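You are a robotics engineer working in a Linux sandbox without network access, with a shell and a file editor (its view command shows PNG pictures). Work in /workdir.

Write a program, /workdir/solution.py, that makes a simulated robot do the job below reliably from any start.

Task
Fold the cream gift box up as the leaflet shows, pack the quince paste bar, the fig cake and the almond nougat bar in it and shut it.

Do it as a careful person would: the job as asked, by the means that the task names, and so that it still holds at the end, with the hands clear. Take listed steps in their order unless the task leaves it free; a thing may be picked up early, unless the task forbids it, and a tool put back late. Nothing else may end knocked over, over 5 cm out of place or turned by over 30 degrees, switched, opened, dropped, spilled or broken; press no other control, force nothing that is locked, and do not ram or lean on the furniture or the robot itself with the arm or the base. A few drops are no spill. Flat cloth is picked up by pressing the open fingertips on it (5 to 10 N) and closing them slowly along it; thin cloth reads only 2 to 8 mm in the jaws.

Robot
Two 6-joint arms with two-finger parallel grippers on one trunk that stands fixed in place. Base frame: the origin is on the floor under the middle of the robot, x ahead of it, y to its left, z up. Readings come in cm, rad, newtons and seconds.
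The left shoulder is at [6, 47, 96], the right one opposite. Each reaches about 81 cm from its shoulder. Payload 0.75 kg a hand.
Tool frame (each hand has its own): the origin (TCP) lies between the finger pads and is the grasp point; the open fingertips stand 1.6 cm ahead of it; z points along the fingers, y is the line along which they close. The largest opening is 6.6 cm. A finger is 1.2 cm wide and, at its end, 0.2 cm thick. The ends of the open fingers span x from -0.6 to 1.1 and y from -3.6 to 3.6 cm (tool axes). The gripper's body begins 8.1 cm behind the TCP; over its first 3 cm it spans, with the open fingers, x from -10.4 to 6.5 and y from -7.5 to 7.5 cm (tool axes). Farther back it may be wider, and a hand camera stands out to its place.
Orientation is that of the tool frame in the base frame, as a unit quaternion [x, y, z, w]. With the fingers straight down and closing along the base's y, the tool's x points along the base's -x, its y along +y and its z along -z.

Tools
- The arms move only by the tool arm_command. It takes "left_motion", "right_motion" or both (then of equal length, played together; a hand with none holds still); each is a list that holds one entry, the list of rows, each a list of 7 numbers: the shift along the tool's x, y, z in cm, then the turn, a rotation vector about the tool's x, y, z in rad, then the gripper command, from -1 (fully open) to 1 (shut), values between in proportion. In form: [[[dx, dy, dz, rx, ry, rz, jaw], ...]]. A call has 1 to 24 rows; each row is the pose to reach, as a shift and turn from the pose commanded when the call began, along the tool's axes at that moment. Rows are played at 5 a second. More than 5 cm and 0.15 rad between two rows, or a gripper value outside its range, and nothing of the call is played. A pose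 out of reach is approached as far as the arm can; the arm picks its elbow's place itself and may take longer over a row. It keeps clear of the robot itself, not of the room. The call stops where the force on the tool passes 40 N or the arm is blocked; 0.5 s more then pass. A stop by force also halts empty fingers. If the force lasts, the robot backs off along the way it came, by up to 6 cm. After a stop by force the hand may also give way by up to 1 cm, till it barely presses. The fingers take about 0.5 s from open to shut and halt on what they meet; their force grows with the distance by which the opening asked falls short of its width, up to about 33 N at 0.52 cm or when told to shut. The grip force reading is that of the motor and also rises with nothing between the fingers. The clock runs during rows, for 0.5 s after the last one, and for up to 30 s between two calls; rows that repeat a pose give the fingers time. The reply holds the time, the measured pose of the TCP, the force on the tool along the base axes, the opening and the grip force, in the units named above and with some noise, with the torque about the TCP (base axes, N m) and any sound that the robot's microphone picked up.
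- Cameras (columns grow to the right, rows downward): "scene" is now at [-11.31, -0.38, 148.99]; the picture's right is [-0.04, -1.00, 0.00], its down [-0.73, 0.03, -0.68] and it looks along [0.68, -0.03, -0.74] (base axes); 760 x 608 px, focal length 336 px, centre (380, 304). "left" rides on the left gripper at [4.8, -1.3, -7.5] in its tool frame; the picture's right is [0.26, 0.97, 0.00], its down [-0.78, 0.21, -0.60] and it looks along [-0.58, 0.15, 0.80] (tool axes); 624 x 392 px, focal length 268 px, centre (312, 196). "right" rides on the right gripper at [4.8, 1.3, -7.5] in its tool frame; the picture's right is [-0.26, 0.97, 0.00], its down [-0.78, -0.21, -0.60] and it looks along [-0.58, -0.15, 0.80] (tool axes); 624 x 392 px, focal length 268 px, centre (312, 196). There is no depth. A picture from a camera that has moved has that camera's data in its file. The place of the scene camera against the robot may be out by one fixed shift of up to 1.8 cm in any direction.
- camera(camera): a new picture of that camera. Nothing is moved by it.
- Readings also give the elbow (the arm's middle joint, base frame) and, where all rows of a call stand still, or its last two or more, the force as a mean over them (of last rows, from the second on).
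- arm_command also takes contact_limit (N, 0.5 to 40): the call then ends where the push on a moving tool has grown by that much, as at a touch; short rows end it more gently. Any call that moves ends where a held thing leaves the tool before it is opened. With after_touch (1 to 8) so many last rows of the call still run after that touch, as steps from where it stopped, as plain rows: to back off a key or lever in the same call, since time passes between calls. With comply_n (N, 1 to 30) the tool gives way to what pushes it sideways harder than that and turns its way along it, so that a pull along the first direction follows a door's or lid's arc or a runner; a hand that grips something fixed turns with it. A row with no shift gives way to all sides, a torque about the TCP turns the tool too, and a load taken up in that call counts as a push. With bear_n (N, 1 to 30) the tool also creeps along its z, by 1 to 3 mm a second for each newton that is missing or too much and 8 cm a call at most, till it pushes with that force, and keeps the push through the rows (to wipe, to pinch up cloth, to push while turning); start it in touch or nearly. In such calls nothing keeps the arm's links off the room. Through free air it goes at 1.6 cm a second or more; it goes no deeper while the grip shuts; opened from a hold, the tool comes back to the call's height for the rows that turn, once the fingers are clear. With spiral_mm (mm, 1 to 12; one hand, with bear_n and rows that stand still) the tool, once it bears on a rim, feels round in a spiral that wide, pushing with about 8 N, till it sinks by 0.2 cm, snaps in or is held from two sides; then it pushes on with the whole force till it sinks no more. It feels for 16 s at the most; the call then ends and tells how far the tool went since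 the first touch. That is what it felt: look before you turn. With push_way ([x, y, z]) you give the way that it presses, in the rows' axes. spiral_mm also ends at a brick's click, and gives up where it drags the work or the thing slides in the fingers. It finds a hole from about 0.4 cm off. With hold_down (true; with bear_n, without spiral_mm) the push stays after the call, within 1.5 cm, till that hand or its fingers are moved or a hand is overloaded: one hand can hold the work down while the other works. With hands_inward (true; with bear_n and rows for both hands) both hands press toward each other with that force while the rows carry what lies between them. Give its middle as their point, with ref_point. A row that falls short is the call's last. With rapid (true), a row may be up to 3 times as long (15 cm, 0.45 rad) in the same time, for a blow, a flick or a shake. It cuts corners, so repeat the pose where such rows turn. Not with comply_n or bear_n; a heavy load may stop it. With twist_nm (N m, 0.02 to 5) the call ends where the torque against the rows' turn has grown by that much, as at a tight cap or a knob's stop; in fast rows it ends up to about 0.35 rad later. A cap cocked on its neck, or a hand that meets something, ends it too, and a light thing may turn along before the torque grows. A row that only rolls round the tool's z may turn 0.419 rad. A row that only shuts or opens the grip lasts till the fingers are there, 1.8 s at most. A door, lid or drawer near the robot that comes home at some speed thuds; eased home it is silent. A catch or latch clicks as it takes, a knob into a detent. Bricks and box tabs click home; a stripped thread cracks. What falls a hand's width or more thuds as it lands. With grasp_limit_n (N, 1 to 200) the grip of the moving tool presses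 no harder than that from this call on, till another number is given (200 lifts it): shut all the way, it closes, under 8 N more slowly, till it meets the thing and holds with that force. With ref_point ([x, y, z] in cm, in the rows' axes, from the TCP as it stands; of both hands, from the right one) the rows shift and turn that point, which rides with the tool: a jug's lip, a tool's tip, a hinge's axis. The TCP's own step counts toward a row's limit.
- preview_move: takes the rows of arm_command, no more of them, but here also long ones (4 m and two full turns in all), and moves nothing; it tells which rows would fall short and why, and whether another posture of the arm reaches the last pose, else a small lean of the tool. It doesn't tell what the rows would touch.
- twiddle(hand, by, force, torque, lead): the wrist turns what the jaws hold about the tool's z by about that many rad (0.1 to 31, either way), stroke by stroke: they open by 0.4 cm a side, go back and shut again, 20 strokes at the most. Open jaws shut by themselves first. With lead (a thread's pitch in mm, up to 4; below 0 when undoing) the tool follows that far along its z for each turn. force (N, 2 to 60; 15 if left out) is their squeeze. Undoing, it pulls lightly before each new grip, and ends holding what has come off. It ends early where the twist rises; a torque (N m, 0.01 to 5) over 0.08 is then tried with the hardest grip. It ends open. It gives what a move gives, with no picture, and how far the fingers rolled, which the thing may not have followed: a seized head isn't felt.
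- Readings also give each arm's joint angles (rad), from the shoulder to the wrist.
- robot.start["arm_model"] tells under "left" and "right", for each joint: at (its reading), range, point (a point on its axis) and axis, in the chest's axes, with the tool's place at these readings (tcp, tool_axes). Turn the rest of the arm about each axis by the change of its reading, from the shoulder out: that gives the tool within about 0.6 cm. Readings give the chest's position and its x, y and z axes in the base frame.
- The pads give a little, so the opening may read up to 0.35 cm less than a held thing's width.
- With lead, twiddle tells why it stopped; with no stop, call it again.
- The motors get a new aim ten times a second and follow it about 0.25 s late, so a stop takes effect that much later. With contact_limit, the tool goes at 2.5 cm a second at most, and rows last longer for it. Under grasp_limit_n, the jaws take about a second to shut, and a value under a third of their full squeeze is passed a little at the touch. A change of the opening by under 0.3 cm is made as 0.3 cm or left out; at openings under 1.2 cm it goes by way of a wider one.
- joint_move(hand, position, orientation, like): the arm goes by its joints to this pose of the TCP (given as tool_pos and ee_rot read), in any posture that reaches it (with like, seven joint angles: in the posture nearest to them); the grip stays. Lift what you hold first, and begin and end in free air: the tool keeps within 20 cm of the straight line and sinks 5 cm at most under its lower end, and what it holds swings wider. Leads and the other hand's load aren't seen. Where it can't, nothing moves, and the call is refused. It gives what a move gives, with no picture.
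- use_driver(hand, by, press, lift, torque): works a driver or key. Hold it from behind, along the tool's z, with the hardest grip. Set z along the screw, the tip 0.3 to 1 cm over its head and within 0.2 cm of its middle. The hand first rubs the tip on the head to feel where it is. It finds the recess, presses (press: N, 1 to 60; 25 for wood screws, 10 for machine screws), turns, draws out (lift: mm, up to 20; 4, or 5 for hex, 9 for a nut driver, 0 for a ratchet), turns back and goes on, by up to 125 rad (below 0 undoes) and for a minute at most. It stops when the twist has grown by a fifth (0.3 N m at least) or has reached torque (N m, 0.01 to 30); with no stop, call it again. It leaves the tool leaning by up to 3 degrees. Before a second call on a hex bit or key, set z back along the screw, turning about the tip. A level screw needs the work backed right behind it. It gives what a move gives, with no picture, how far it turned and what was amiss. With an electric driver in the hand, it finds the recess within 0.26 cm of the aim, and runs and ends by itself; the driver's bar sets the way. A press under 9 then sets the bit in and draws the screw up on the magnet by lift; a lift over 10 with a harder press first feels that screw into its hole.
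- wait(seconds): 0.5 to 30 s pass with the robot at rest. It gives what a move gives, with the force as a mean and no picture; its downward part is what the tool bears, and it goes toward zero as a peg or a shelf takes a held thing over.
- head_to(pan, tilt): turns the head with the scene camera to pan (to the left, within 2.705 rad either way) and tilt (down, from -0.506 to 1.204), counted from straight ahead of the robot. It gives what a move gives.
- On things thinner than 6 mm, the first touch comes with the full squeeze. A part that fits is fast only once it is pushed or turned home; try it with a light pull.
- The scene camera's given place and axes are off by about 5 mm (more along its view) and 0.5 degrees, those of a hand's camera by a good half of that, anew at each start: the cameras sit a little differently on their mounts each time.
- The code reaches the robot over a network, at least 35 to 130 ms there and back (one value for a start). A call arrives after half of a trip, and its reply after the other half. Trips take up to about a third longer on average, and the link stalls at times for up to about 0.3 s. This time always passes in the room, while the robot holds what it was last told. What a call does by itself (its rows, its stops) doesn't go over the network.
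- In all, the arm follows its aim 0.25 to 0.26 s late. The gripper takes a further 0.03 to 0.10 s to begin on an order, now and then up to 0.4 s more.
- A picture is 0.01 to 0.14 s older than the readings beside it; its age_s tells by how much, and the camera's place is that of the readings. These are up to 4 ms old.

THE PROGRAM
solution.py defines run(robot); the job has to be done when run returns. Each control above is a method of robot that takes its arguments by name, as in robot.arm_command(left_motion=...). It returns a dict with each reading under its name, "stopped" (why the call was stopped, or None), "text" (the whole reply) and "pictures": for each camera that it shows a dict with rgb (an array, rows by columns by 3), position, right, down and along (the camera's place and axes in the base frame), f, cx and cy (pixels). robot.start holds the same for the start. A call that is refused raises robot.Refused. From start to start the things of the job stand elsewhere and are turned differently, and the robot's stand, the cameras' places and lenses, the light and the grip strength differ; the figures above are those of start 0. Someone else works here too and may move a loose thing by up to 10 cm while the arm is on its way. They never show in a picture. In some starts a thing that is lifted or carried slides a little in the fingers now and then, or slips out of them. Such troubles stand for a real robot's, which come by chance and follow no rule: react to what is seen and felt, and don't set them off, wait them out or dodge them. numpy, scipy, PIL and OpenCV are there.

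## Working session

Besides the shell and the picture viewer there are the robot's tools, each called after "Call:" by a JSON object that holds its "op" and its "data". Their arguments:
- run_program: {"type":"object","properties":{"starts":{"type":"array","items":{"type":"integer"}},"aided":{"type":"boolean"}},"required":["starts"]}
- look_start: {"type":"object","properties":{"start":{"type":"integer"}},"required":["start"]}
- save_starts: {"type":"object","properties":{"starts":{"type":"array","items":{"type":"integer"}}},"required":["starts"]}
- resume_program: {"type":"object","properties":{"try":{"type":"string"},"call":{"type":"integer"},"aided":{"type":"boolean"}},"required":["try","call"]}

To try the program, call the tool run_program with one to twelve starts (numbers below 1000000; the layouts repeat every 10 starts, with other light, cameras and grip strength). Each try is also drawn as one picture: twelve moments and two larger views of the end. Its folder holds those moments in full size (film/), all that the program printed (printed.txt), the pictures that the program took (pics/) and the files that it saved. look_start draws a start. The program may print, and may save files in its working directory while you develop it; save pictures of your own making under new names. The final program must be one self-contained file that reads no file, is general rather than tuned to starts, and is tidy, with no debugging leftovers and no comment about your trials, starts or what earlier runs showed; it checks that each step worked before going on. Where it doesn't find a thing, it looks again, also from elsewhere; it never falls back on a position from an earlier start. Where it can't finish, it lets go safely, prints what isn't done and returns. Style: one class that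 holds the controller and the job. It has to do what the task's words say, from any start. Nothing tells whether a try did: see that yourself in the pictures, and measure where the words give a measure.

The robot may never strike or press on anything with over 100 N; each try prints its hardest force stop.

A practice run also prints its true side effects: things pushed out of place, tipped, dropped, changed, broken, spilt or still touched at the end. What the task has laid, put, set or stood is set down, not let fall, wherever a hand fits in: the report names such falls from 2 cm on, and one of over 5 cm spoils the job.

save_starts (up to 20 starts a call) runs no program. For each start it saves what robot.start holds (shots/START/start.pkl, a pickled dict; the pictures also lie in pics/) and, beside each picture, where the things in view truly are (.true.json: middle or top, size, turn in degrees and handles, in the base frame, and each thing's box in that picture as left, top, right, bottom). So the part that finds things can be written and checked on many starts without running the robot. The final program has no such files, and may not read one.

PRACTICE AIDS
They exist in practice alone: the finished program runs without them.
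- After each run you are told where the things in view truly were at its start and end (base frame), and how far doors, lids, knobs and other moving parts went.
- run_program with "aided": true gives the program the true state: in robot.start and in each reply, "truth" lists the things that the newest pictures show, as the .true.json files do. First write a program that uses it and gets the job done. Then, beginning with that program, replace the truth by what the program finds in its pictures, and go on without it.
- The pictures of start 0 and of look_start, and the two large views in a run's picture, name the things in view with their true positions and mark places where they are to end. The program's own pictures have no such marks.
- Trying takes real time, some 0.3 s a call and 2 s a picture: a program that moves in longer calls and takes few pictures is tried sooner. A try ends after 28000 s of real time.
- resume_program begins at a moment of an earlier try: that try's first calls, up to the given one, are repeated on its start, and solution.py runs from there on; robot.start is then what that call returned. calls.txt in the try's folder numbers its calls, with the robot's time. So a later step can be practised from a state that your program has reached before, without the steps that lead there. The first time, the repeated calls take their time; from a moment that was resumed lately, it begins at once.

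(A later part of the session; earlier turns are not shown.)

```bash
cd /workdir && for s in 10 11 12 13 14 15; do echo == $s; sed -n '/MARK raising_back/,/MARK folding_right_ears$/p' runs/081_start$s/log.txt | grep -v '^ *File\|^ *\^\|^ *~\|^    self\|^    super' | cut -c1-170 | head -16; done
```

```text
== 10
#204 348s MARK raising_back_wall
#216 372s    pushed back:~143 lid:15 Lwing:15 front:79 box [35.9, -0.6, 74.1] -86.0 F [-4  0 23] [ 0 -6 23]
#221 396s    back done back:~89 lid:? Lwing:13 front:~68 box [35.9, -0.6, 74.2] -86.0 F [ 3  6 -6] [ 3 -5 26]
#228 404s    INSPECT at [35.4 -0.7] err [-0.53 -0.13] 2.4 front:82/? Rfe:12/-1 back:85/?
#228 404s MARK folding_back_wall
#233 411s    pinched 0.17 front:79 box [35.2, -0.6, 74.5] -84.0 tilt 3 F [-3 -2  0] [-2  2 -6]
#240 417s    INSPECT at [37.8  0.4] err [0.1  0.03] 0.3 front:83/? Rfe:12/-1 back:83/?
#252 440s    pushed back:81 Lbe:-36 box [37.8, 0.4, 74.2] -90.0 F [-5 -6  4] [ 6 -6 25]
#257 450s    pushed front:79 Lfe:152 box [37.8, 0.4, 74.1] -90.0 F [0 2 2] [ 6 -5 25]
#265 459s    INSPECT at [38.   0.5] err [0.07 0.04] 0.9 front:83/? Rfe:12/-1 back:80/? Lbe:-2/-36 Lfe:69/77
#265 459s MARK folding_left_ears_failed
#277 483s    pushed back:81 Lbe:-36 box [38.0, 0.5, 74.2] -91.0 F [-6 -6  5] [ 1 -1 20]
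#282 494s    pushed front:79 Lfe:157 box [38.0, 0.5, 74.1] -91.0 F [0 1 3] [ 1 -1 21]
#290 503s    INSPECT at [38.1  0.6] err [0.07 0.06] 0.7 front:83/? Rfe:12/-1 back:80/? Lbe:7/-36 Lfe:76/82
#290 503s MARK folding_left_ears_failed+
#302 527s    pushed back:81 Lbe:-36 box [38.1, 0.5, 74.1] -91.0 F [-6 -6  5] [ 4 -3 26]
== 11
#193 307s MARK raising_back_wall
#205 329s    pushed back:~142 lid:18 Lwing:12 front:81 box [34.8, 0.0, 74.1] -84.0 F [-4  1 19] [ 1 -5 22]
#210 354s    back done back:~88 lid:? Lwing:9 front:~70 box [34.8, 0.0, 74.2] -84.0 F [ 2  5 -6] [ 0  0 19]
#217 361s    INSPECT at [35.   0.2] err [0.17 0.17] 0.1 front:73/? Rfe:12/0 back:84/? Lwing:18/9
#217 361s MARK folding_back_wall
#222 368s    pinched 0.19 front:75 box [34.6, -0.4, 74.5] -84.0 tilt 4 F [-3 -2  0] [-5  4 -6]
#229 373s    INSPECT at [37.1 -0.2] err [0.2  0.12] 0.4 front:77/? Rfe:12/0 back:85/? Lwing:18/9
   #239 TEXT ['stopped in row 22 (left hand): the arm was blocked; the commanded pose is now the measured one']
#239 393s PRINT folding the left ears: the left hand was stopped
#246 401s    INSPECT at [33.2  6.7] err [0.09 0.11] -0.0 front:78/75 back:84/? Lwing:18/9 Lfe:-1/-1 Lbe:-1/-28
#246 401s MARK folding_left_ears_failed
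   #251 TEXT ["right hand out of reach, approached as far as the arm can: row 5 (row 5: the arm would meet the robot's body; short by 0.8 cm and 0.0 rad)"]
#251 411s PRINT folding the left ears: the right hand was stopped
#256 416s    INSPECT at [33.2  6.8] err [0.13 0.17] 0.3 front:77/? Rfe:12/0 back:84/? Lwing:18/9 Lfe:0/-1 Lbe:4/-28
#256 416s MARK folding_left_ears_failed+
   #259 TEXT ["right hand out of reach, approached as far as the arm can: row 5 (row 5: the arm would meet the robot's body; short by 0.7 cm and 0.0 rad)"]
== 12
#173 270s MARK raising_back_wall
#178 276s    pinched 0.16 front:81 box [33.3, 0.1, 74.5] -88.0 tilt 4 F [-3 -3  0] [-5  3 -5]
#185 283s    INSPECT at [37.   0.1] err [ 0.31 -0.56] -0.4 front:83/? Rfe:12/0 back:32/?
#197 306s    pushed back:~142 lid:14 Lwing:14 front:81 box [35.6, 1.1, 74.1] -85.0 F [-5  1 21] [ 1 -4 19]
#202 331s    back done back:~88 lid:? Lwing:9 front:~80 box [35.5, 1.1, 74.2] -85.0 F [ 2  5 -6] [ 1 -1 21]
#209 338s    INSPECT at [35.8  0.6] err [ 0.36 -0.52] 0.3 front:80/? Rfe:12/0 back:79/? Lwing:18/9
#209 338s MARK folding_back_wall
#214 345s    pinched 0.16 front:76 box [35.2, 1.2, 74.6] -84.0 tilt 4 F [-2 -2  0] [-6  5 -6]
#221 351s    INSPECT at [36.8  0.2] err [ 0.33 -0.47] 0.0 front:78/? Rfe:12/0 back:78/? Lwing:18/10
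#233 373s    pushed back:110 Lbe:-140 box [33.9, 1.1, 74.1] -80.0 F [-5 -2  5] [ 0 -2 21]
#238 383s    pushed front:~79 Lfe:-1 box [33.7, 1.1, 74.6] -79.0 tilt 2 F [-2  0  3] [ 1 -2 22]
#246 392s    INSPECT at [34.1  0.6] err [ 0.36 -0.5 ] 0.1 front:79/? Rfe:12/0 back:87/? Lbe:88/-76 Lfe:-1/-1
#246 392s MARK folding_left_ears_failed
#251 401s    pinched 0.16 front:76 box [33.3, 0.8, 74.5] -78.0 tilt 3 F [-4 -2  0] [-3  3 -6]
#258 408s    INSPECT at [36.9 -0.1] err [ 0.34 -0.53] -0.3 front:78/? Rfe:12/0 back:84/?
#270 429s    pushed back:81 Lbe:-64 box [36.6, 0.4, 74.3] -89.0 tilt 1 F [-8 -7  7] [ 2 -3 20]
== 13
#182 277s MARK raising_back_wall
#194 300s    pushed back:~140 lid:16 Lwing:15 front:81 box [33.9, -0.1, 74.1] -82.0 F [-7  1 21] [ 0 -4 19]
#199 325s    back done back:~84 lid:? Lwing:13 front:75 box [33.8, -0.1, 74.2] -82.0 F [ 2  6 -6] [ 0 -3 19]
#206 332s    INSPECT at [34.4 -0.3] err [ 0.51 -0.29] -0.1 front:109/? Rfe:12/0 back:79/?
#206 332s MARK folding_back_wall
#211 339s    pinched 0.20 front:107 box [34.0, 0.2, 74.4] -82.0 tilt 2 F [-4 -2  0] [ 1 -2 -1]
#218 345s    INSPECT at [37.5  0.5] err [ 0.57 -0.3 ] 0.0 front:103/? Rfe:12/0 back:78/?
#230 367s    pushed back:80 Lbe:154 box [37.0, 0.8, 74.1] -87.0 F [-4 -5  4] [ 5 -4 24]
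#235 377s    pushed front:123 Lfe:8 box [40.6, -0.3, 74.3] -95.0 tilt 1 F [-19   5  -3] [11 -4 27]
#243 386s    INSPECT at [40.8  0.2] err [ 0.47 -0.2 ] -0.8 front:84/? Rfe:12/-2 back:80/? Lbe:82/? Lfe:-1/5
#243 386s MARK folding_left_ears_failed
#248 395s    pinched 0.17 front:81 box [40.0, 0.2, 74.5] -97.0 tilt 3 F [-2 -4  0] [-6  3 -4]
#255 401s    INSPECT at [37.1 -0.1] err [ 0.54 -0.26] -0.9 front:100/? Rfe:12/-2 back:81/?
#267 422s    pushed back:78 Lbe:156 box [36.6, 0.2, 74.1] -89.0 F [-5 -6  3] [ 1 -1 21]
#272 433s    pushed front:109 Lfe:20 box [40.4, -1.0, 74.3] -99.0 tilt 1 F [-21   3   4] [10 -2 26]
#280 442s    INSPECT at [40.3 -0.4] err [ 0.52 -0.23] -1.0 front:85/? Rfe:12/-2 back:80/? Lbe:84/? Lfe:-1/9
== 14
#242 400s MARK raising_back_wall
#254 423s    pushed back:~142 lid:17 Lwing:11 front:79 box [35.6, 0.3, 74.1] -86.0 F [-5  3 19] [ 3 -7 24]
#259 447s    back done back:~91 lid:? Lwing:9 front:~71 box [35.5, 0.3, 74.2] -86.0 F [ 2  6 -5] [ 2  0 22]
#266 455s    INSPECT at [36.  -0.1] err [ 0.42 -0.45] -0.6 front:70/? Rfe:12/2 back:85/? Lwing:18/9
#266 455s MARK folding_back_wall
#278 477s    pushed back:92 Lbe:43 box [35.7, 0.3, 74.1] -86.0 F [-20  -4   8] [ 4 -3 24]
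#283 488s    pushed front:~69 Lfe:-1 box [33.6, 0.6, 74.1] -78.0 F [-14  -4  11] [ 2 -2 21]
#291 496s    INSPECT at [34.1  0.3] err [ 0.48 -0.43] -1.4 front:70/? Rfe:12/2 back:82/? Lbe:19/16 Lfe:-3/-1
#291 496s MARK folding_left_ears_failed
#296 506s    pinched 0.17 front:74 box [33.3, 0.5, 74.5] -78.0 tilt 3 F [-4 -2  0] [-6  4 -5]
#303 512s    INSPECT at [36.9 -0. ] err [ 0.47 -0.44] -1.3 front:78/? Rfe:12/2 back:82/?
#315 534s    pushed back:79 Lbe:155 box [36.6, 0.5, 74.2] -89.0 F [-8 -8  5] [ 4 -4 22]
#320 544s    pushed front:78 Lfe:157 box [36.6, 0.5, 74.1] -89.0 F [0 1 3] [ 3 -4 22]
#328 553s    INSPECT at [37.  0.] err [ 0.43 -0.45] -0.5 front:80/? Rfe:12/2 back:78/? Lbe:82/80 Lfe:76/80
#328 553s MARK folding_left_ears
#340 577s    pushed back:83 Rbe:156 box [36.6, 0.5, 74.1] -89.0 F [-3 -3 21] [ 5 -5  5]
== 15
#215 370s MARK raising_back_wall
#227 393s    pushed back:~141 lid:21 Lwing:6 front:79 box [35.9, -0.7, 74.1] -86.0 F [-4  0 20] [ 2 -4 23]
#232 417s    back done back:~92 lid:? Lwing:8 front:~68 box [36.3, -0.8, 74.2] -87.0 F [ 2  6 -7] [ 1 -1 23]
#239 425s    INSPECT at [36.7 -0.6] err [0.43 0.2 ] -0.7 front:59/? Rfe:12/0 back:89/? Lwing:18/8
#239 425s MARK folding_back_wall
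#251 446s    pushed back:80 Lbe:160 box [36.6, -0.9, 74.2] -88.0 F [-9 -7  7] [ 2 -3 19]
#256 456s    pushed front:76 Lfe:156 box [36.6, -0.9, 74.1] -88.0 F [-4 -3  4] [ 1 -3 20]
#264 465s    INSPECT at [36.4 -0.7] err [-0.17  0.21] -0.0 front:77/? Rfe:12/0 back:80/? Lwing:18/11 Lbe:84/82 Lfe:71/80
#264 465s MARK folding_left_ears
#276 489s    pushed back:82 Rbe:158 box [36.6, -0.9, 74.1] -88.0 F [-4 -3 22] [ 4 -6  5]
#281 499s    pushed front:78 Rfe:153 box [36.6, -0.9, 74.1] -88.0 F [-3 -4 22] [0 1 2]
#289 508s    INSPECT at [36.4 -0.7] err [-0.16  0.18] -0.1 front:77/? Rfe:73/77 back:78/? Lwing:18/11 Lfe:71/80 Rbe:83/81
#289 508s MARK folding_right_ears
```

```bash
cd /workdir && sed -n '/MARK latching_right_side/,$p' runs/081_start19/log.txt | cut -c1-200; echo; sed -n '/MARK raising_left/,$p' runs/081_start14/log.txt | cut -c1-190
```

```text
#489 732s MARK latching_right_side
#491 737s    in box {}
#496 743s    see qui left err [-0.4  0.3] 1.0
#498 747s pick qui True width 4.1 grip 11.9
#507 762s carry qui True [33.9 45.9 52.5] -> [37.47 23.  ] tilt 0 slant 15 lift 2.5 true [37.9, 5.3, 75.3] -1.0 0
#511 771s    in box {'qui': np.float64(-4.8)}
#516 777s    see fig left err [-0.4  0.5] -0.5
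#518 781s pick fig True width 4.1 grip 5.5
#527 796s carry fig True [50.8 45.8 49.5] -> [38.03 23.52] tilt 0 slant 15 lift 2.5 true [37.8, 0.3, 75.3] 178.0 0
#531 804s    in box {'qui': np.float64(-5.0), 'fig': np.float64(-0.2)}
#536 810s    see alm right err [ 0.2 -0.1] -0.5
#538 814s pick alm True width 4.17 grip 1.9
#547 829s carry alm True [ 41.7 -46.  132. ] -> [ 36.45 -22.44] tilt 0 slant 15 lift 2.5 true [37.1, -5.1, 75.3] -2.0 0
#551 838s    in box {'qui': np.float64(-5.1), 'fig': np.float64(-0.4), 'alm': np.float64(4.8)}
#553 839s    in box {'qui': np.float64(-5.2), 'fig': np.float64(-0.4), 'alm': np.float64(4.9)}
#553 839s MARK packing
#559 845s    INSPECT at [37.2  0.1] err [0.02 0.11] -0.3 front:88/90 back:88/89 Lwing:18/6 lid:6/2
#567 858s    pinched 0.20 lid:6 tuck:0 box [37.2, 0.0, 74.1] -91.0 F [1 1 0] [ 2 -1  1]
#569 860s    held lid:1 tuck:-1 Lwing:6 box [37.2, 0.0, 74.2] -91.0 F [1 0 0] [ 1 -6 11]
#587 885s    165 lid:1 Lwing:172 box [37.1, 0.0, 74.2] -90.0 F [-5 -9  3] [ 3  0 12]
#589 886s    flat 0.66 lid:2 Lwing:172 tuck:-1 box [37.5, 0.2, 74.1] -93.0 F [2 4 0] [ 2 -5 11]
#592 891s    60 lid:3 tuck:55 box [37.6, 0.1, 74.2] -92.0 F [ 0  0 10] [2 0 7]
#594 894s    125 lid:3 tuck:120 box [37.8, 0.1, 74.2] -91.0 F [ 2  5 11] [ 7 -7  6]
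#597 900s    rest lid:3 tuck:52 box [37.8, 0.1, 74.1] -91.0 F [ 0  0 10] [-3  6 -4]
#614 922s    165 lid:2 Rwing:163 box [37.7, 0.1, 74.1] -91.0 F [ 0  4 11] [ 6 -7  2]
#616 923s    flat 0.62 lid:2 Rwing:172 tuck:52 box [37.7, 0.0, 74.1] -90.0 F [ 0  2 12] [0 1 0]
#621 927s    half lid:46 tuck:52 box [37.5, 0.1, 74.1] -91.0 F [0 0 9] [ 0  1 10]
#623 930s    right out lid:46 Rwing:100 box [37.5, 0.1, 74.1] -90.0 F [0 1 8] [-3  4 -7]
#623 930s MARK half
#628 941s    touch lid:47 tuck:52 box [37.5, 0.1, 74.1] -90.0 F [0 0 8] [-1  0  3]
#630 944s    bent lid:46 tuck:118 box [37.5, 0.1, 74.1] -90.0 F [1 4 3] [  9 -10   4]
#632 947s    61 lid:60 tuck:118 box [38.2, 0.5, 74.1] -87.0 F [2 8 6] [ 0 -6  2]
#634 949s    70 lid:68 tuck:118 box [38.3, 0.6, 74.2] -87.0 F [-2  3 11] [ 1 -6  3]
#636 953s    on top lid:68 tuck:103 box [38.4, 0.5, 74.1] -87.0 F [-3 -1 10] [-1  0  5]
#638 956s    left out lid:67 tuck:102 Lwing:103 box [38.0, 0.7, 74.1] -86.0 F [ 1  2 -8] [0 0 5]
#640 959s    90 lid:89 tuck:90 box [38.0, 0.7, 74.1] -86.0 F [ 1  1 -8] [-2  0  5]
#642 961s    home lid:91 tuck:88 box [38.0, 0.7, 74.1] -86.0 F [ 1  2 -6] [-8  3 15]
#644 963s    free lid:91 tuck:89 Lwing:103 Rwing:100 box [38.0, 0.7, 74.1] -86.0 F [ 0  2 -6] [ 0  0 -4]
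#651 973s    INSPECT at [37.7  0.8] err [-0.27  0.11] 0.3 front:88/89 back:88/91 Lwing:90/103 lid:96/91 tuck:83/89
#651 973s MARK shutting
#655 979s    END lid:? tuck:? Lwing:103 Rwing:100 box [38.0, 0.7, 74.1] -86.0 F [2 5 2] [-2  5  1]

#379 637s MARK raising_left_side
#384 644s    pinched 0.17 front:75 box [36.3, 0.4, 74.6] -89.0 tilt 5 F [ 2  3 -1] [-4  2 -7]
#387 647s    held front:91 back:84 box [36.5, 0.3, 74.1] -89.0 F [1 2 0] [ 3 -2  8]
#392 656s    upright [-11.71  -1.71   5.5 ] Louter:90 Ltop:3 Linner:2 front:92 back:~80 box [36.5, 0.3, 74.1] -89.0 F [-6 -5  3] [ 2  0 11]
#399 662s    level [-10.19  -1.52   4.19] 0.70 Louter:85 Ltop:76 Linner:10 front:92 back:~79 box [36.6, 0.2, 74.1] -90.0 F [1 1 5] [-2  1 10]
#402 665s    let go front:84 back:84 Louter:82 Ltop:88 box [36.8, 0.2, 74.1] -89.0 F [0 0 6] [ 0  0 -6]
#409 675s    touch [ 8.34 -0.02  4.88] front:~80 back:~81 Rfe:78 Rbe:80 Ltop:66 box [36.8, 0.2, 74.1] -89.0 F [ 2  3 -5] [ 3 -5 16]
#411 678s    drawn [8.32 0.07 4.59] front:~84 back:~84 Rfe:79 Rbe:81 box [36.8, 0.3, 74.1] -89.0 F [ 2  1 -6] [ 6 -6 21]
#413 679s    pressed [8.14 0.06 4.36] [ 8.02 -0.    4.4 ] 2.12 front:~86 back:~87 Rfe:82 Rbe:84 Ltop:66 box [36.8, 0.3, 74.1] -89.0 F [ 1  2 -5] [ 6 -7 25]
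   #414 TEXT ['stopped in row 9 (left hand): the force on the tool passed its limit at 40 N (the readings are from after the stop); the commanded pose is now the measured one']
#416 685s    top [-9.93 -1.38  3.04] Louter:81 Ltop:77 Linner:43 front:~87 back:~86 box [36.8, 0.3, 74.1] -89.0 F [ 0  0 16] [ 3 -6 24]
#418 688s    turned [-10.86  -1.43   4.87] Louter:82 Ltop:75 Linner:48 front:~83 back:~87 box [36.8, 0.3, 74.1] -89.0 F [-7 -2 12] [ 3 -4 24]
#420 692s    astride Louter:88 Ltop:68 Linner:92 front:84 back:~87 box [37.0, 0.3, 74.1] -90.0 F [2 0 3] [ 2 -4 23]
#423 694s    squeezed 0.87 Louter:90 Ltop:66 Linner:113 front:~79 back:~87 box [37.1, 0.2, 74.3] -90.0 tilt 1 F [ 9  4 -3] [ 3 -4 23]
#426 698s    gripped 0.90 [-9.95 -1.61  2.56] Louter:90 Ltop:67 Linner:113 front:~81 back:~86 box [37.0, 0.3, 74.6] -89.0 tilt 3 F [11  6 -6] [ 2 -3 23]
#429 703s    slid 0.90 [-10.17  -1.88   1.67] Louter:90 Ltop:70 Linner:110 front:~87 back:~87 box [36.9, 0.4, 74.1] -89.0 F [5 2 9] [ 4 -6 22]
#432 706s    gripped 0.87 [-10.14  -1.88   2.39] Louter:90 Ltop:70 Linner:110 front:~87 back:~87 box [36.9, 0.5, 74.6] -89.0 tilt 2 F [ 4  2 -6] [ 3 -4 23]
#435 712s    slid 0.87 [-10.35  -1.92   1.58] Louter:90 Ltop:70 Linner:110 front:~86 back:~87 box [36.9, 0.5, 74.1] -88.0 F [ 6  3 14] [ 5 -5 24]
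#438 716s    gripped 0.87 [-10.3   -1.86   2.35] Louter:90 Ltop:70 Linner:110 front:91 back:~88 box [37.0, 0.6, 74.6] -89.0 tilt 3 F [ 7  3 -7] [ 3 -4 23]
#441 721s    slid 0.87 [-10.46  -1.88   1.49] Louter:90 Ltop:73 Linner:108 front:92 back:~86 box [36.9, 0.6, 74.1] -89.0 F [ 7  4 18] [ 3 -5 25]
#444 725s    gripped 0.87 [-10.53  -2.09   2.15] Louter:90 Ltop:74 Linner:107 front:~85 back:~87 box [37.0, 0.8, 74.8] -89.0 tilt 4 F [ 0 -2 -7] [ 4 -4 24]
#447 731s    slid 0.87 [-10.71  -2.22   0.9 ] Louter:90 Ltop:75 Linner:105 front:~87 back:~87 box [36.9, 0.9, 74.1] -88.0 F [ 4  2 16] [ 3 -4 23]
#450 735s    released Louter:90 Ltop:75 Linner:104 front:~87 back:~87 box [36.9, 0.9, 74.3] -88.0 tilt 1 F [ 0  0 -5] [ 4 -3 24]
#457 743s    INSPECT at [37.5  0.5] err [ 0.55 -0.46] -1.1 front:91/? Rfe:73/60 back:88/? Lwing:18/6 Louter:89/90 Ltop:15/75 Linner:122/104
#457 743s MARK latching_left_side_failed
#462 753s    pinched 0.17 front:88 box [36.5, 0.8, 74.5] -88.0 tilt 3 F [-2 -3 -1] [-1  0 -5]
#465 755s    held front:91 back:90 box [36.3, -0.3, 74.3] -88.0 tilt 1 F [-1 -2  0] [0 0 2]
#470 766s    upright [-9.47 -1.36  5.03] Louter:90 Ltop:75 Linner:104 front:91 back:90 box [36.3, -0.4, 74.3] -88.0 tilt 1 F [-3 -4  4] [0 0 3]
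#472 767s    level [-9.76 -1.49  3.9 ] 1.22 Louter:90 Ltop:75 Linner:104 front:91 back:90 box [36.3, -0.4, 74.3] -88.0 tilt 1 F [-2  0  3] [0 0 2]
#475 770s    let go front:83 back:90 Louter:90 Ltop:76 box [36.7, 0.2, 74.1] -89.0 F [-1  0  2] [ 0  0 -5]
#482 779s    touch [ 8.35 -0.28  4.62] front:~81 back:~87 Rfe:61 Rbe:75 Ltop:76 box [36.7, 0.2, 74.1] -89.0 F [ 3  6 -6] [ 3 -5 14]
#484 781s    drawn [ 8.33 -0.    4.52] front:~79 back:~87 Rfe:61 Rbe:75 box [36.7, 0.2, 74.1] -89.0 F [ 3  3 -6] [ 5 -5 18]
#486 783s    pressed [8.22 0.25 4.49] [ 8.02 -0.    4.4 ] 2.29 front:~79 back:~88 Rfe:61 Rbe:76 Ltop:76 box [36.7, 0.2, 74.1] -89.0 F [ 2  3 -6] [ 5 -5 26]
   #487 TEXT ['heard: click, click']
#488 786s    top [-9.46 -2.22  2.49] Louter:90 Ltop:95 Linner:86 front:~85 back:~88 box [36.7, 0.2, 74.1] -89.0 F [-1 -2 23] [ 5 -7 24]
#490 790s    turned [-11.    -1.93   4.  ] Louter:90 Ltop:94 Linner:86 front:~85 back:~87 box [36.7, 0.3, 74.1] -89.0 F [-6 -3  2] [ 3 -5 25]
#492 793s    astride Louter:90 Ltop:94 Linner:86 front:~86 back:~87 box [37.1, 0.1, 74.1] -91.0 F [-7  0 12] [ 2 -3 24]
#495 796s    squeezed 1.01 Louter:90 Ltop:94 Linner:87 front:~86 back:~86 box [36.8, 0.1, 74.7] -89.0 tilt 3 F [7 8 5] [ 1 -3 22]
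#498 800s    gripped 0.99 [-9.65 -0.64  3.33] Louter:90 Ltop:94 Linner:87 front:~86 back:~87 box [36.4, -0.1, 74.7] -87.0 tilt 3 F [5 5 0] [ 2 -3 23]
#500 801s    slid 1.07 [-9.84 -0.61  2.47] Louter:90 Ltop:94 Linner:87 front:~86 back:~87 box [36.4, 0.0, 74.2] -87.0 F [ 2  3 12] [ 0 -1 22]
#503 805s    released Louter:90 Ltop:92 Linner:87 front:~87 back:~86 box [36.4, -0.1, 74.7] -87.0 tilt 3 F [ 0  0 -4] [ 1 -3 21]
#510 813s    INSPECT at [36.9 -0.6] err [ 0.54 -0.56] -0.7 front:92/? Rfe:73/60 back:92/? Lwing:18/6 Louter:88/90 Ltop:80/92 Linner:99/87
#510 813s MARK latching_left_side
#515 820s    pinched 0.17 front:91 box [36.5, 0.1, 74.4] -87.0 tilt 2 F [0 0 3] [ 4 -3  0]
#522 831s    under Router:1 Rtop:1 Rinner:0 front:90 box [37.1, 0.7, 76.5] -89.0 tilt 6 F [ 6  3 -3] [ 1 -4  3]
#525 835s    nipped 0.20 Router:7 Rtop:15 Rinner:9 Rfe:61 Rbe:80 front:89 back:91 box [37.1, 0.5, 74.2] -89.0 F [-2 -1 16] [-7  4 -3]
#531 846s    down Router:8 Rtop:13 Rinner:10 Rfe:158 Rbe:143 front:91 back:90 box [37.2, 0.2, 74.1] -89.0 F [ 5  3 28] [-5  3  0]
#533 850s    up Router:80 Rtop:10 Rinner:5 Rfe:158 Rbe:143 front:91 back:89 box [37.2, 0.2, 74.1] -89.0 F [-1  0 24] [14 -4  1]
#542 864s    INSPECT at [38.2  0.3] err [ 0.61 -0.36] -1.1 front:88/? Rfe:73/93 back:88/? Lwing:18/6 Ltop:80/92 Linner:99/87 Router:38/36
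#542 864s MARK raising_right_side
#547 870s    pinched 0.17 front:91 box [37.7, 0.7, 74.3] -88.0 tilt 2 F [0 1 3] [-1  2 -1]
#550 872s    held front:91 back:89 box [36.8, 0.2, 74.1] -90.0 F [-6 -4 19] [-2  2 -1]
#555 881s    upright [11.75 -1.5   5.55] Router:90 Rtop:8 Rinner:3 front:91 back:~85 box [36.8, 0.1, 74.2] -90.0 F [-8 -4 19] [ 5 -4  3]
#562 887s    level [10.28 -1.4   4.2 ] 0.70 Router:86 Rtop:80 Rinner:10 front:91 back:~85 box [36.9, 0.2, 74.1] -89.0 F [-1 -1 17] [0 0 6]
#564 889s    top [ 9.91 -1.52  2.68] Router:88 Rtop:98 Rinner:36 front:91 back:~85 box [36.9, 0.2, 74.1] -89.0 F [ 0  0 16] [ 0 -1 24]
#566 892s    turned [10.9  -1.88  4.32] Router:88 Rtop:98 Rinner:34 front:91 back:~84 box [36.8, 0.1, 74.1] -90.0 F [ 0  0 17] [ 6 -3  5]
#568 896s    astride Router:89 Rtop:98 Rinner:58 front:91 back:~84 box [36.8, 0.1, 74.2] -90.0 F [-1 -1 17] [-2  0  3]
#571 899s    squeezed 0.90 Router:90 Rtop:69 Rinner:111 front:91 back:~85 box [36.9, 0.1, 74.2] -89.0 F [ 0 -1 17] [-8  4 -3]
#574 903s    gripped 0.90 [10.44 -1.7   2.04] Router:90 Rtop:72 Rinner:108 front:91 back:~85 box [36.8, 0.1, 74.2] -90.0 F [-1  0 17] [ -7   4 -10]
   #575 TEXT ['heard: click, click']
#576 905s    slid 0.93 [10.55 -1.71  1.68] Router:90 Rtop:80 Rinner:100 front:91 back:~85 box [36.8, 0.1, 74.1] -90.0 F [ 0  0 16] [-2  0 11]
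#579 908s    released Router:90 Rtop:81 Rinner:98 front:91 back:~85 box [36.8, 0.1, 74.2] -90.0 F [ 0 -1 17] [ 0  0 -5]
#587 918s    INSPECT at [37.5 -0.4] err [ 0.5  -0.63] -1.1 front:90/? back:88/? Lwing:18/6 Ltop:80/92 Linner:99/87 Router:92/90
#587 918s MARK latching_right_side
#589 922s    in box {}
#594 929s    see qui left err [ 1.  -0.3] -1.5
#596 933s pick qui True width 4.15 grip 2.4
#605 947s carry qui True [37.3 45.8 51. ] -> [37.34 22.82] tilt 0 slant 15 lift 2.5 true [37.0, 5.7, 75.3] 180.0 0
#609 956s    in box {'qui': np.float64(-5.1)}
#614 962s    see fig left err [ 1.  -0.5] -1.5
#616 967s pick fig True width 4.09 grip 6.4
#625 982s carry fig True [49.  45.4 49.5] -> [37.8  23.22] tilt 0 slant 15 lift 2.5 true [37.1, 0.4, 75.3] -1.0 0
#629 990s    in box {'qui': np.float64(-5.0), 'fig': np.float64(0.3)}
#634 997s    see alm right err [-0.3 -0.6] -0.5
#636 1001s pick alm True width 4.06 grip 11.3
#645 1015s carry alm True [ 36.6 -46.7 130.5] -> [ 36.57 -22.74] tilt 0 slant 15 lift 2.5 true [36.8, -4.8, 75.3] 180.0 0
#649 1024s    in box {'qui': np.float64(-5.1), 'fig': np.float64(-0.3), 'alm': np.float64(4.6)}
#651 1025s    in box {'qui': np.float64(-5.1), 'fig': np.float64(-0.3), 'alm': np.float64(4.6)}
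#651 1025s MARK packing
#657 1031s    INSPECT at [37.2 -0.4] err [ 0.65 -0.49] -1.7 front:88/90 back:88/90 Lwing:18/6 lid:7/4 Ltop:80/92 Linner:99/87
#665 1045s    pinched 0.17 lid:8 tuck:0 box [36.5, 0.1, 74.1] -89.0 F [ 0 -1  0] [ 1 -1  0]
#667 1047s    held lid:2 tuck:-1 Lwing:6 box [36.5, 0.1, 74.2] -89.0 F [0 0 0] [ 2 -4 12]
#685 1072s    165 lid:3 Lwing:172 box [36.5, 0.2, 74.2] -90.0 F [-5 -9  4] [ 1  2 11]
#687 1074s    flat 0.64 lid:3 Lwing:172 tuck:-1 box [37.0, 0.3, 74.2] -92.0 F [0 0 0] [ 0 -3 10]
#690 1078s    60 lid:5 tuck:54 box [37.0, 0.1, 74.2] -91.0 F [ 0  0 11] [1 1 7]
#692 1082s    125 lid:4 tuck:121 box [37.1, 0.1, 74.2] -91.0 F [ 0  1 12] [ 7 -6 11]
#695 1087s    rest lid:4 tuck:51 box [37.2, 0.1, 74.1] -90.0 F [ 0  2 13] [-4  5 -5]
#712 1109s    165 lid:3 Rwing:165 box [37.2, 0.0, 74.1] -90.0 F [-2  0 15] [ 5 -7  2]
#714 1111s    flat 0.64 lid:2 Rwing:172 tuck:51 box [37.3, -0.1, 74.1] -89.0 F [-1 -2 14] [0 5 0]
#719 1115s    half lid:46 tuck:51 box [36.9, -0.1, 74.1] -90.0 F [ 1  2 10] [-2  4  7]
#721 1119s    right out lid:47 Rwing:101 box [37.0, -0.1, 74.1] -90.0 F [ 2  2 10] [-3  4 -6]
#721 1119s MARK half
#726 1129s    touch lid:47 tuck:51 box [37.0, -0.1, 74.1] -90.0 F [2 1 9] [-1  0  3]
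#728 1133s    bent lid:46 tuck:117 box [36.9, -0.1, 74.1] -89.0 F [2 4 2] [ 8 -8  2]
#730 1135s    61 lid:61 tuck:117 box [37.3, 0.0, 74.1] -87.0 F [3 8 6] [ 0 -6  2]
#732 1138s    70 lid:69 tuck:117 box [37.4, 0.2, 74.1] -87.0 F [0 5 7] [-2 -4  1]
#734 1142s    on top lid:69 tuck:102 box [37.4, 0.2, 74.1] -87.0 F [0 1 8] [-1  1  5]
#736 1145s    left out lid:68 tuck:102 Lwing:103 box [36.3, 1.1, 74.1] -88.0 F [ 2  2 -7] [-1  1  5]
#738 1148s    90 lid:91 tuck:88 box [36.3, 1.1, 74.1] -88.0 F [ 1  2 -8] [0 0 7]
#740 1149s    home lid:91 tuck:88 box [36.3, 1.1, 74.1] -88.0 F [ 1  1 -7] [-1  0 24]
#742 1152s    free lid:91 tuck:88 Lwing:103 Rwing:101 box [36.3, 1.1, 74.1] -88.0 F [ 1  1 -6] [-1  0 -4]
#749 1162s    INSPECT at [36.4  0.4] err [ 0.14 -0.7 ] -0.7 front:88/89 back:88/91 Lwing:90/103 lid:90/91 Ltop:80/92 Linner:99/87 tuck:83/88
#749 1162s MARK shutting
#753 1169s    END lid:? tuck:? Lwing:103 Rwing:101 box [36.3, 1.1, 74.1] -88.0 F [1 5 0] [-1  5  1]
```

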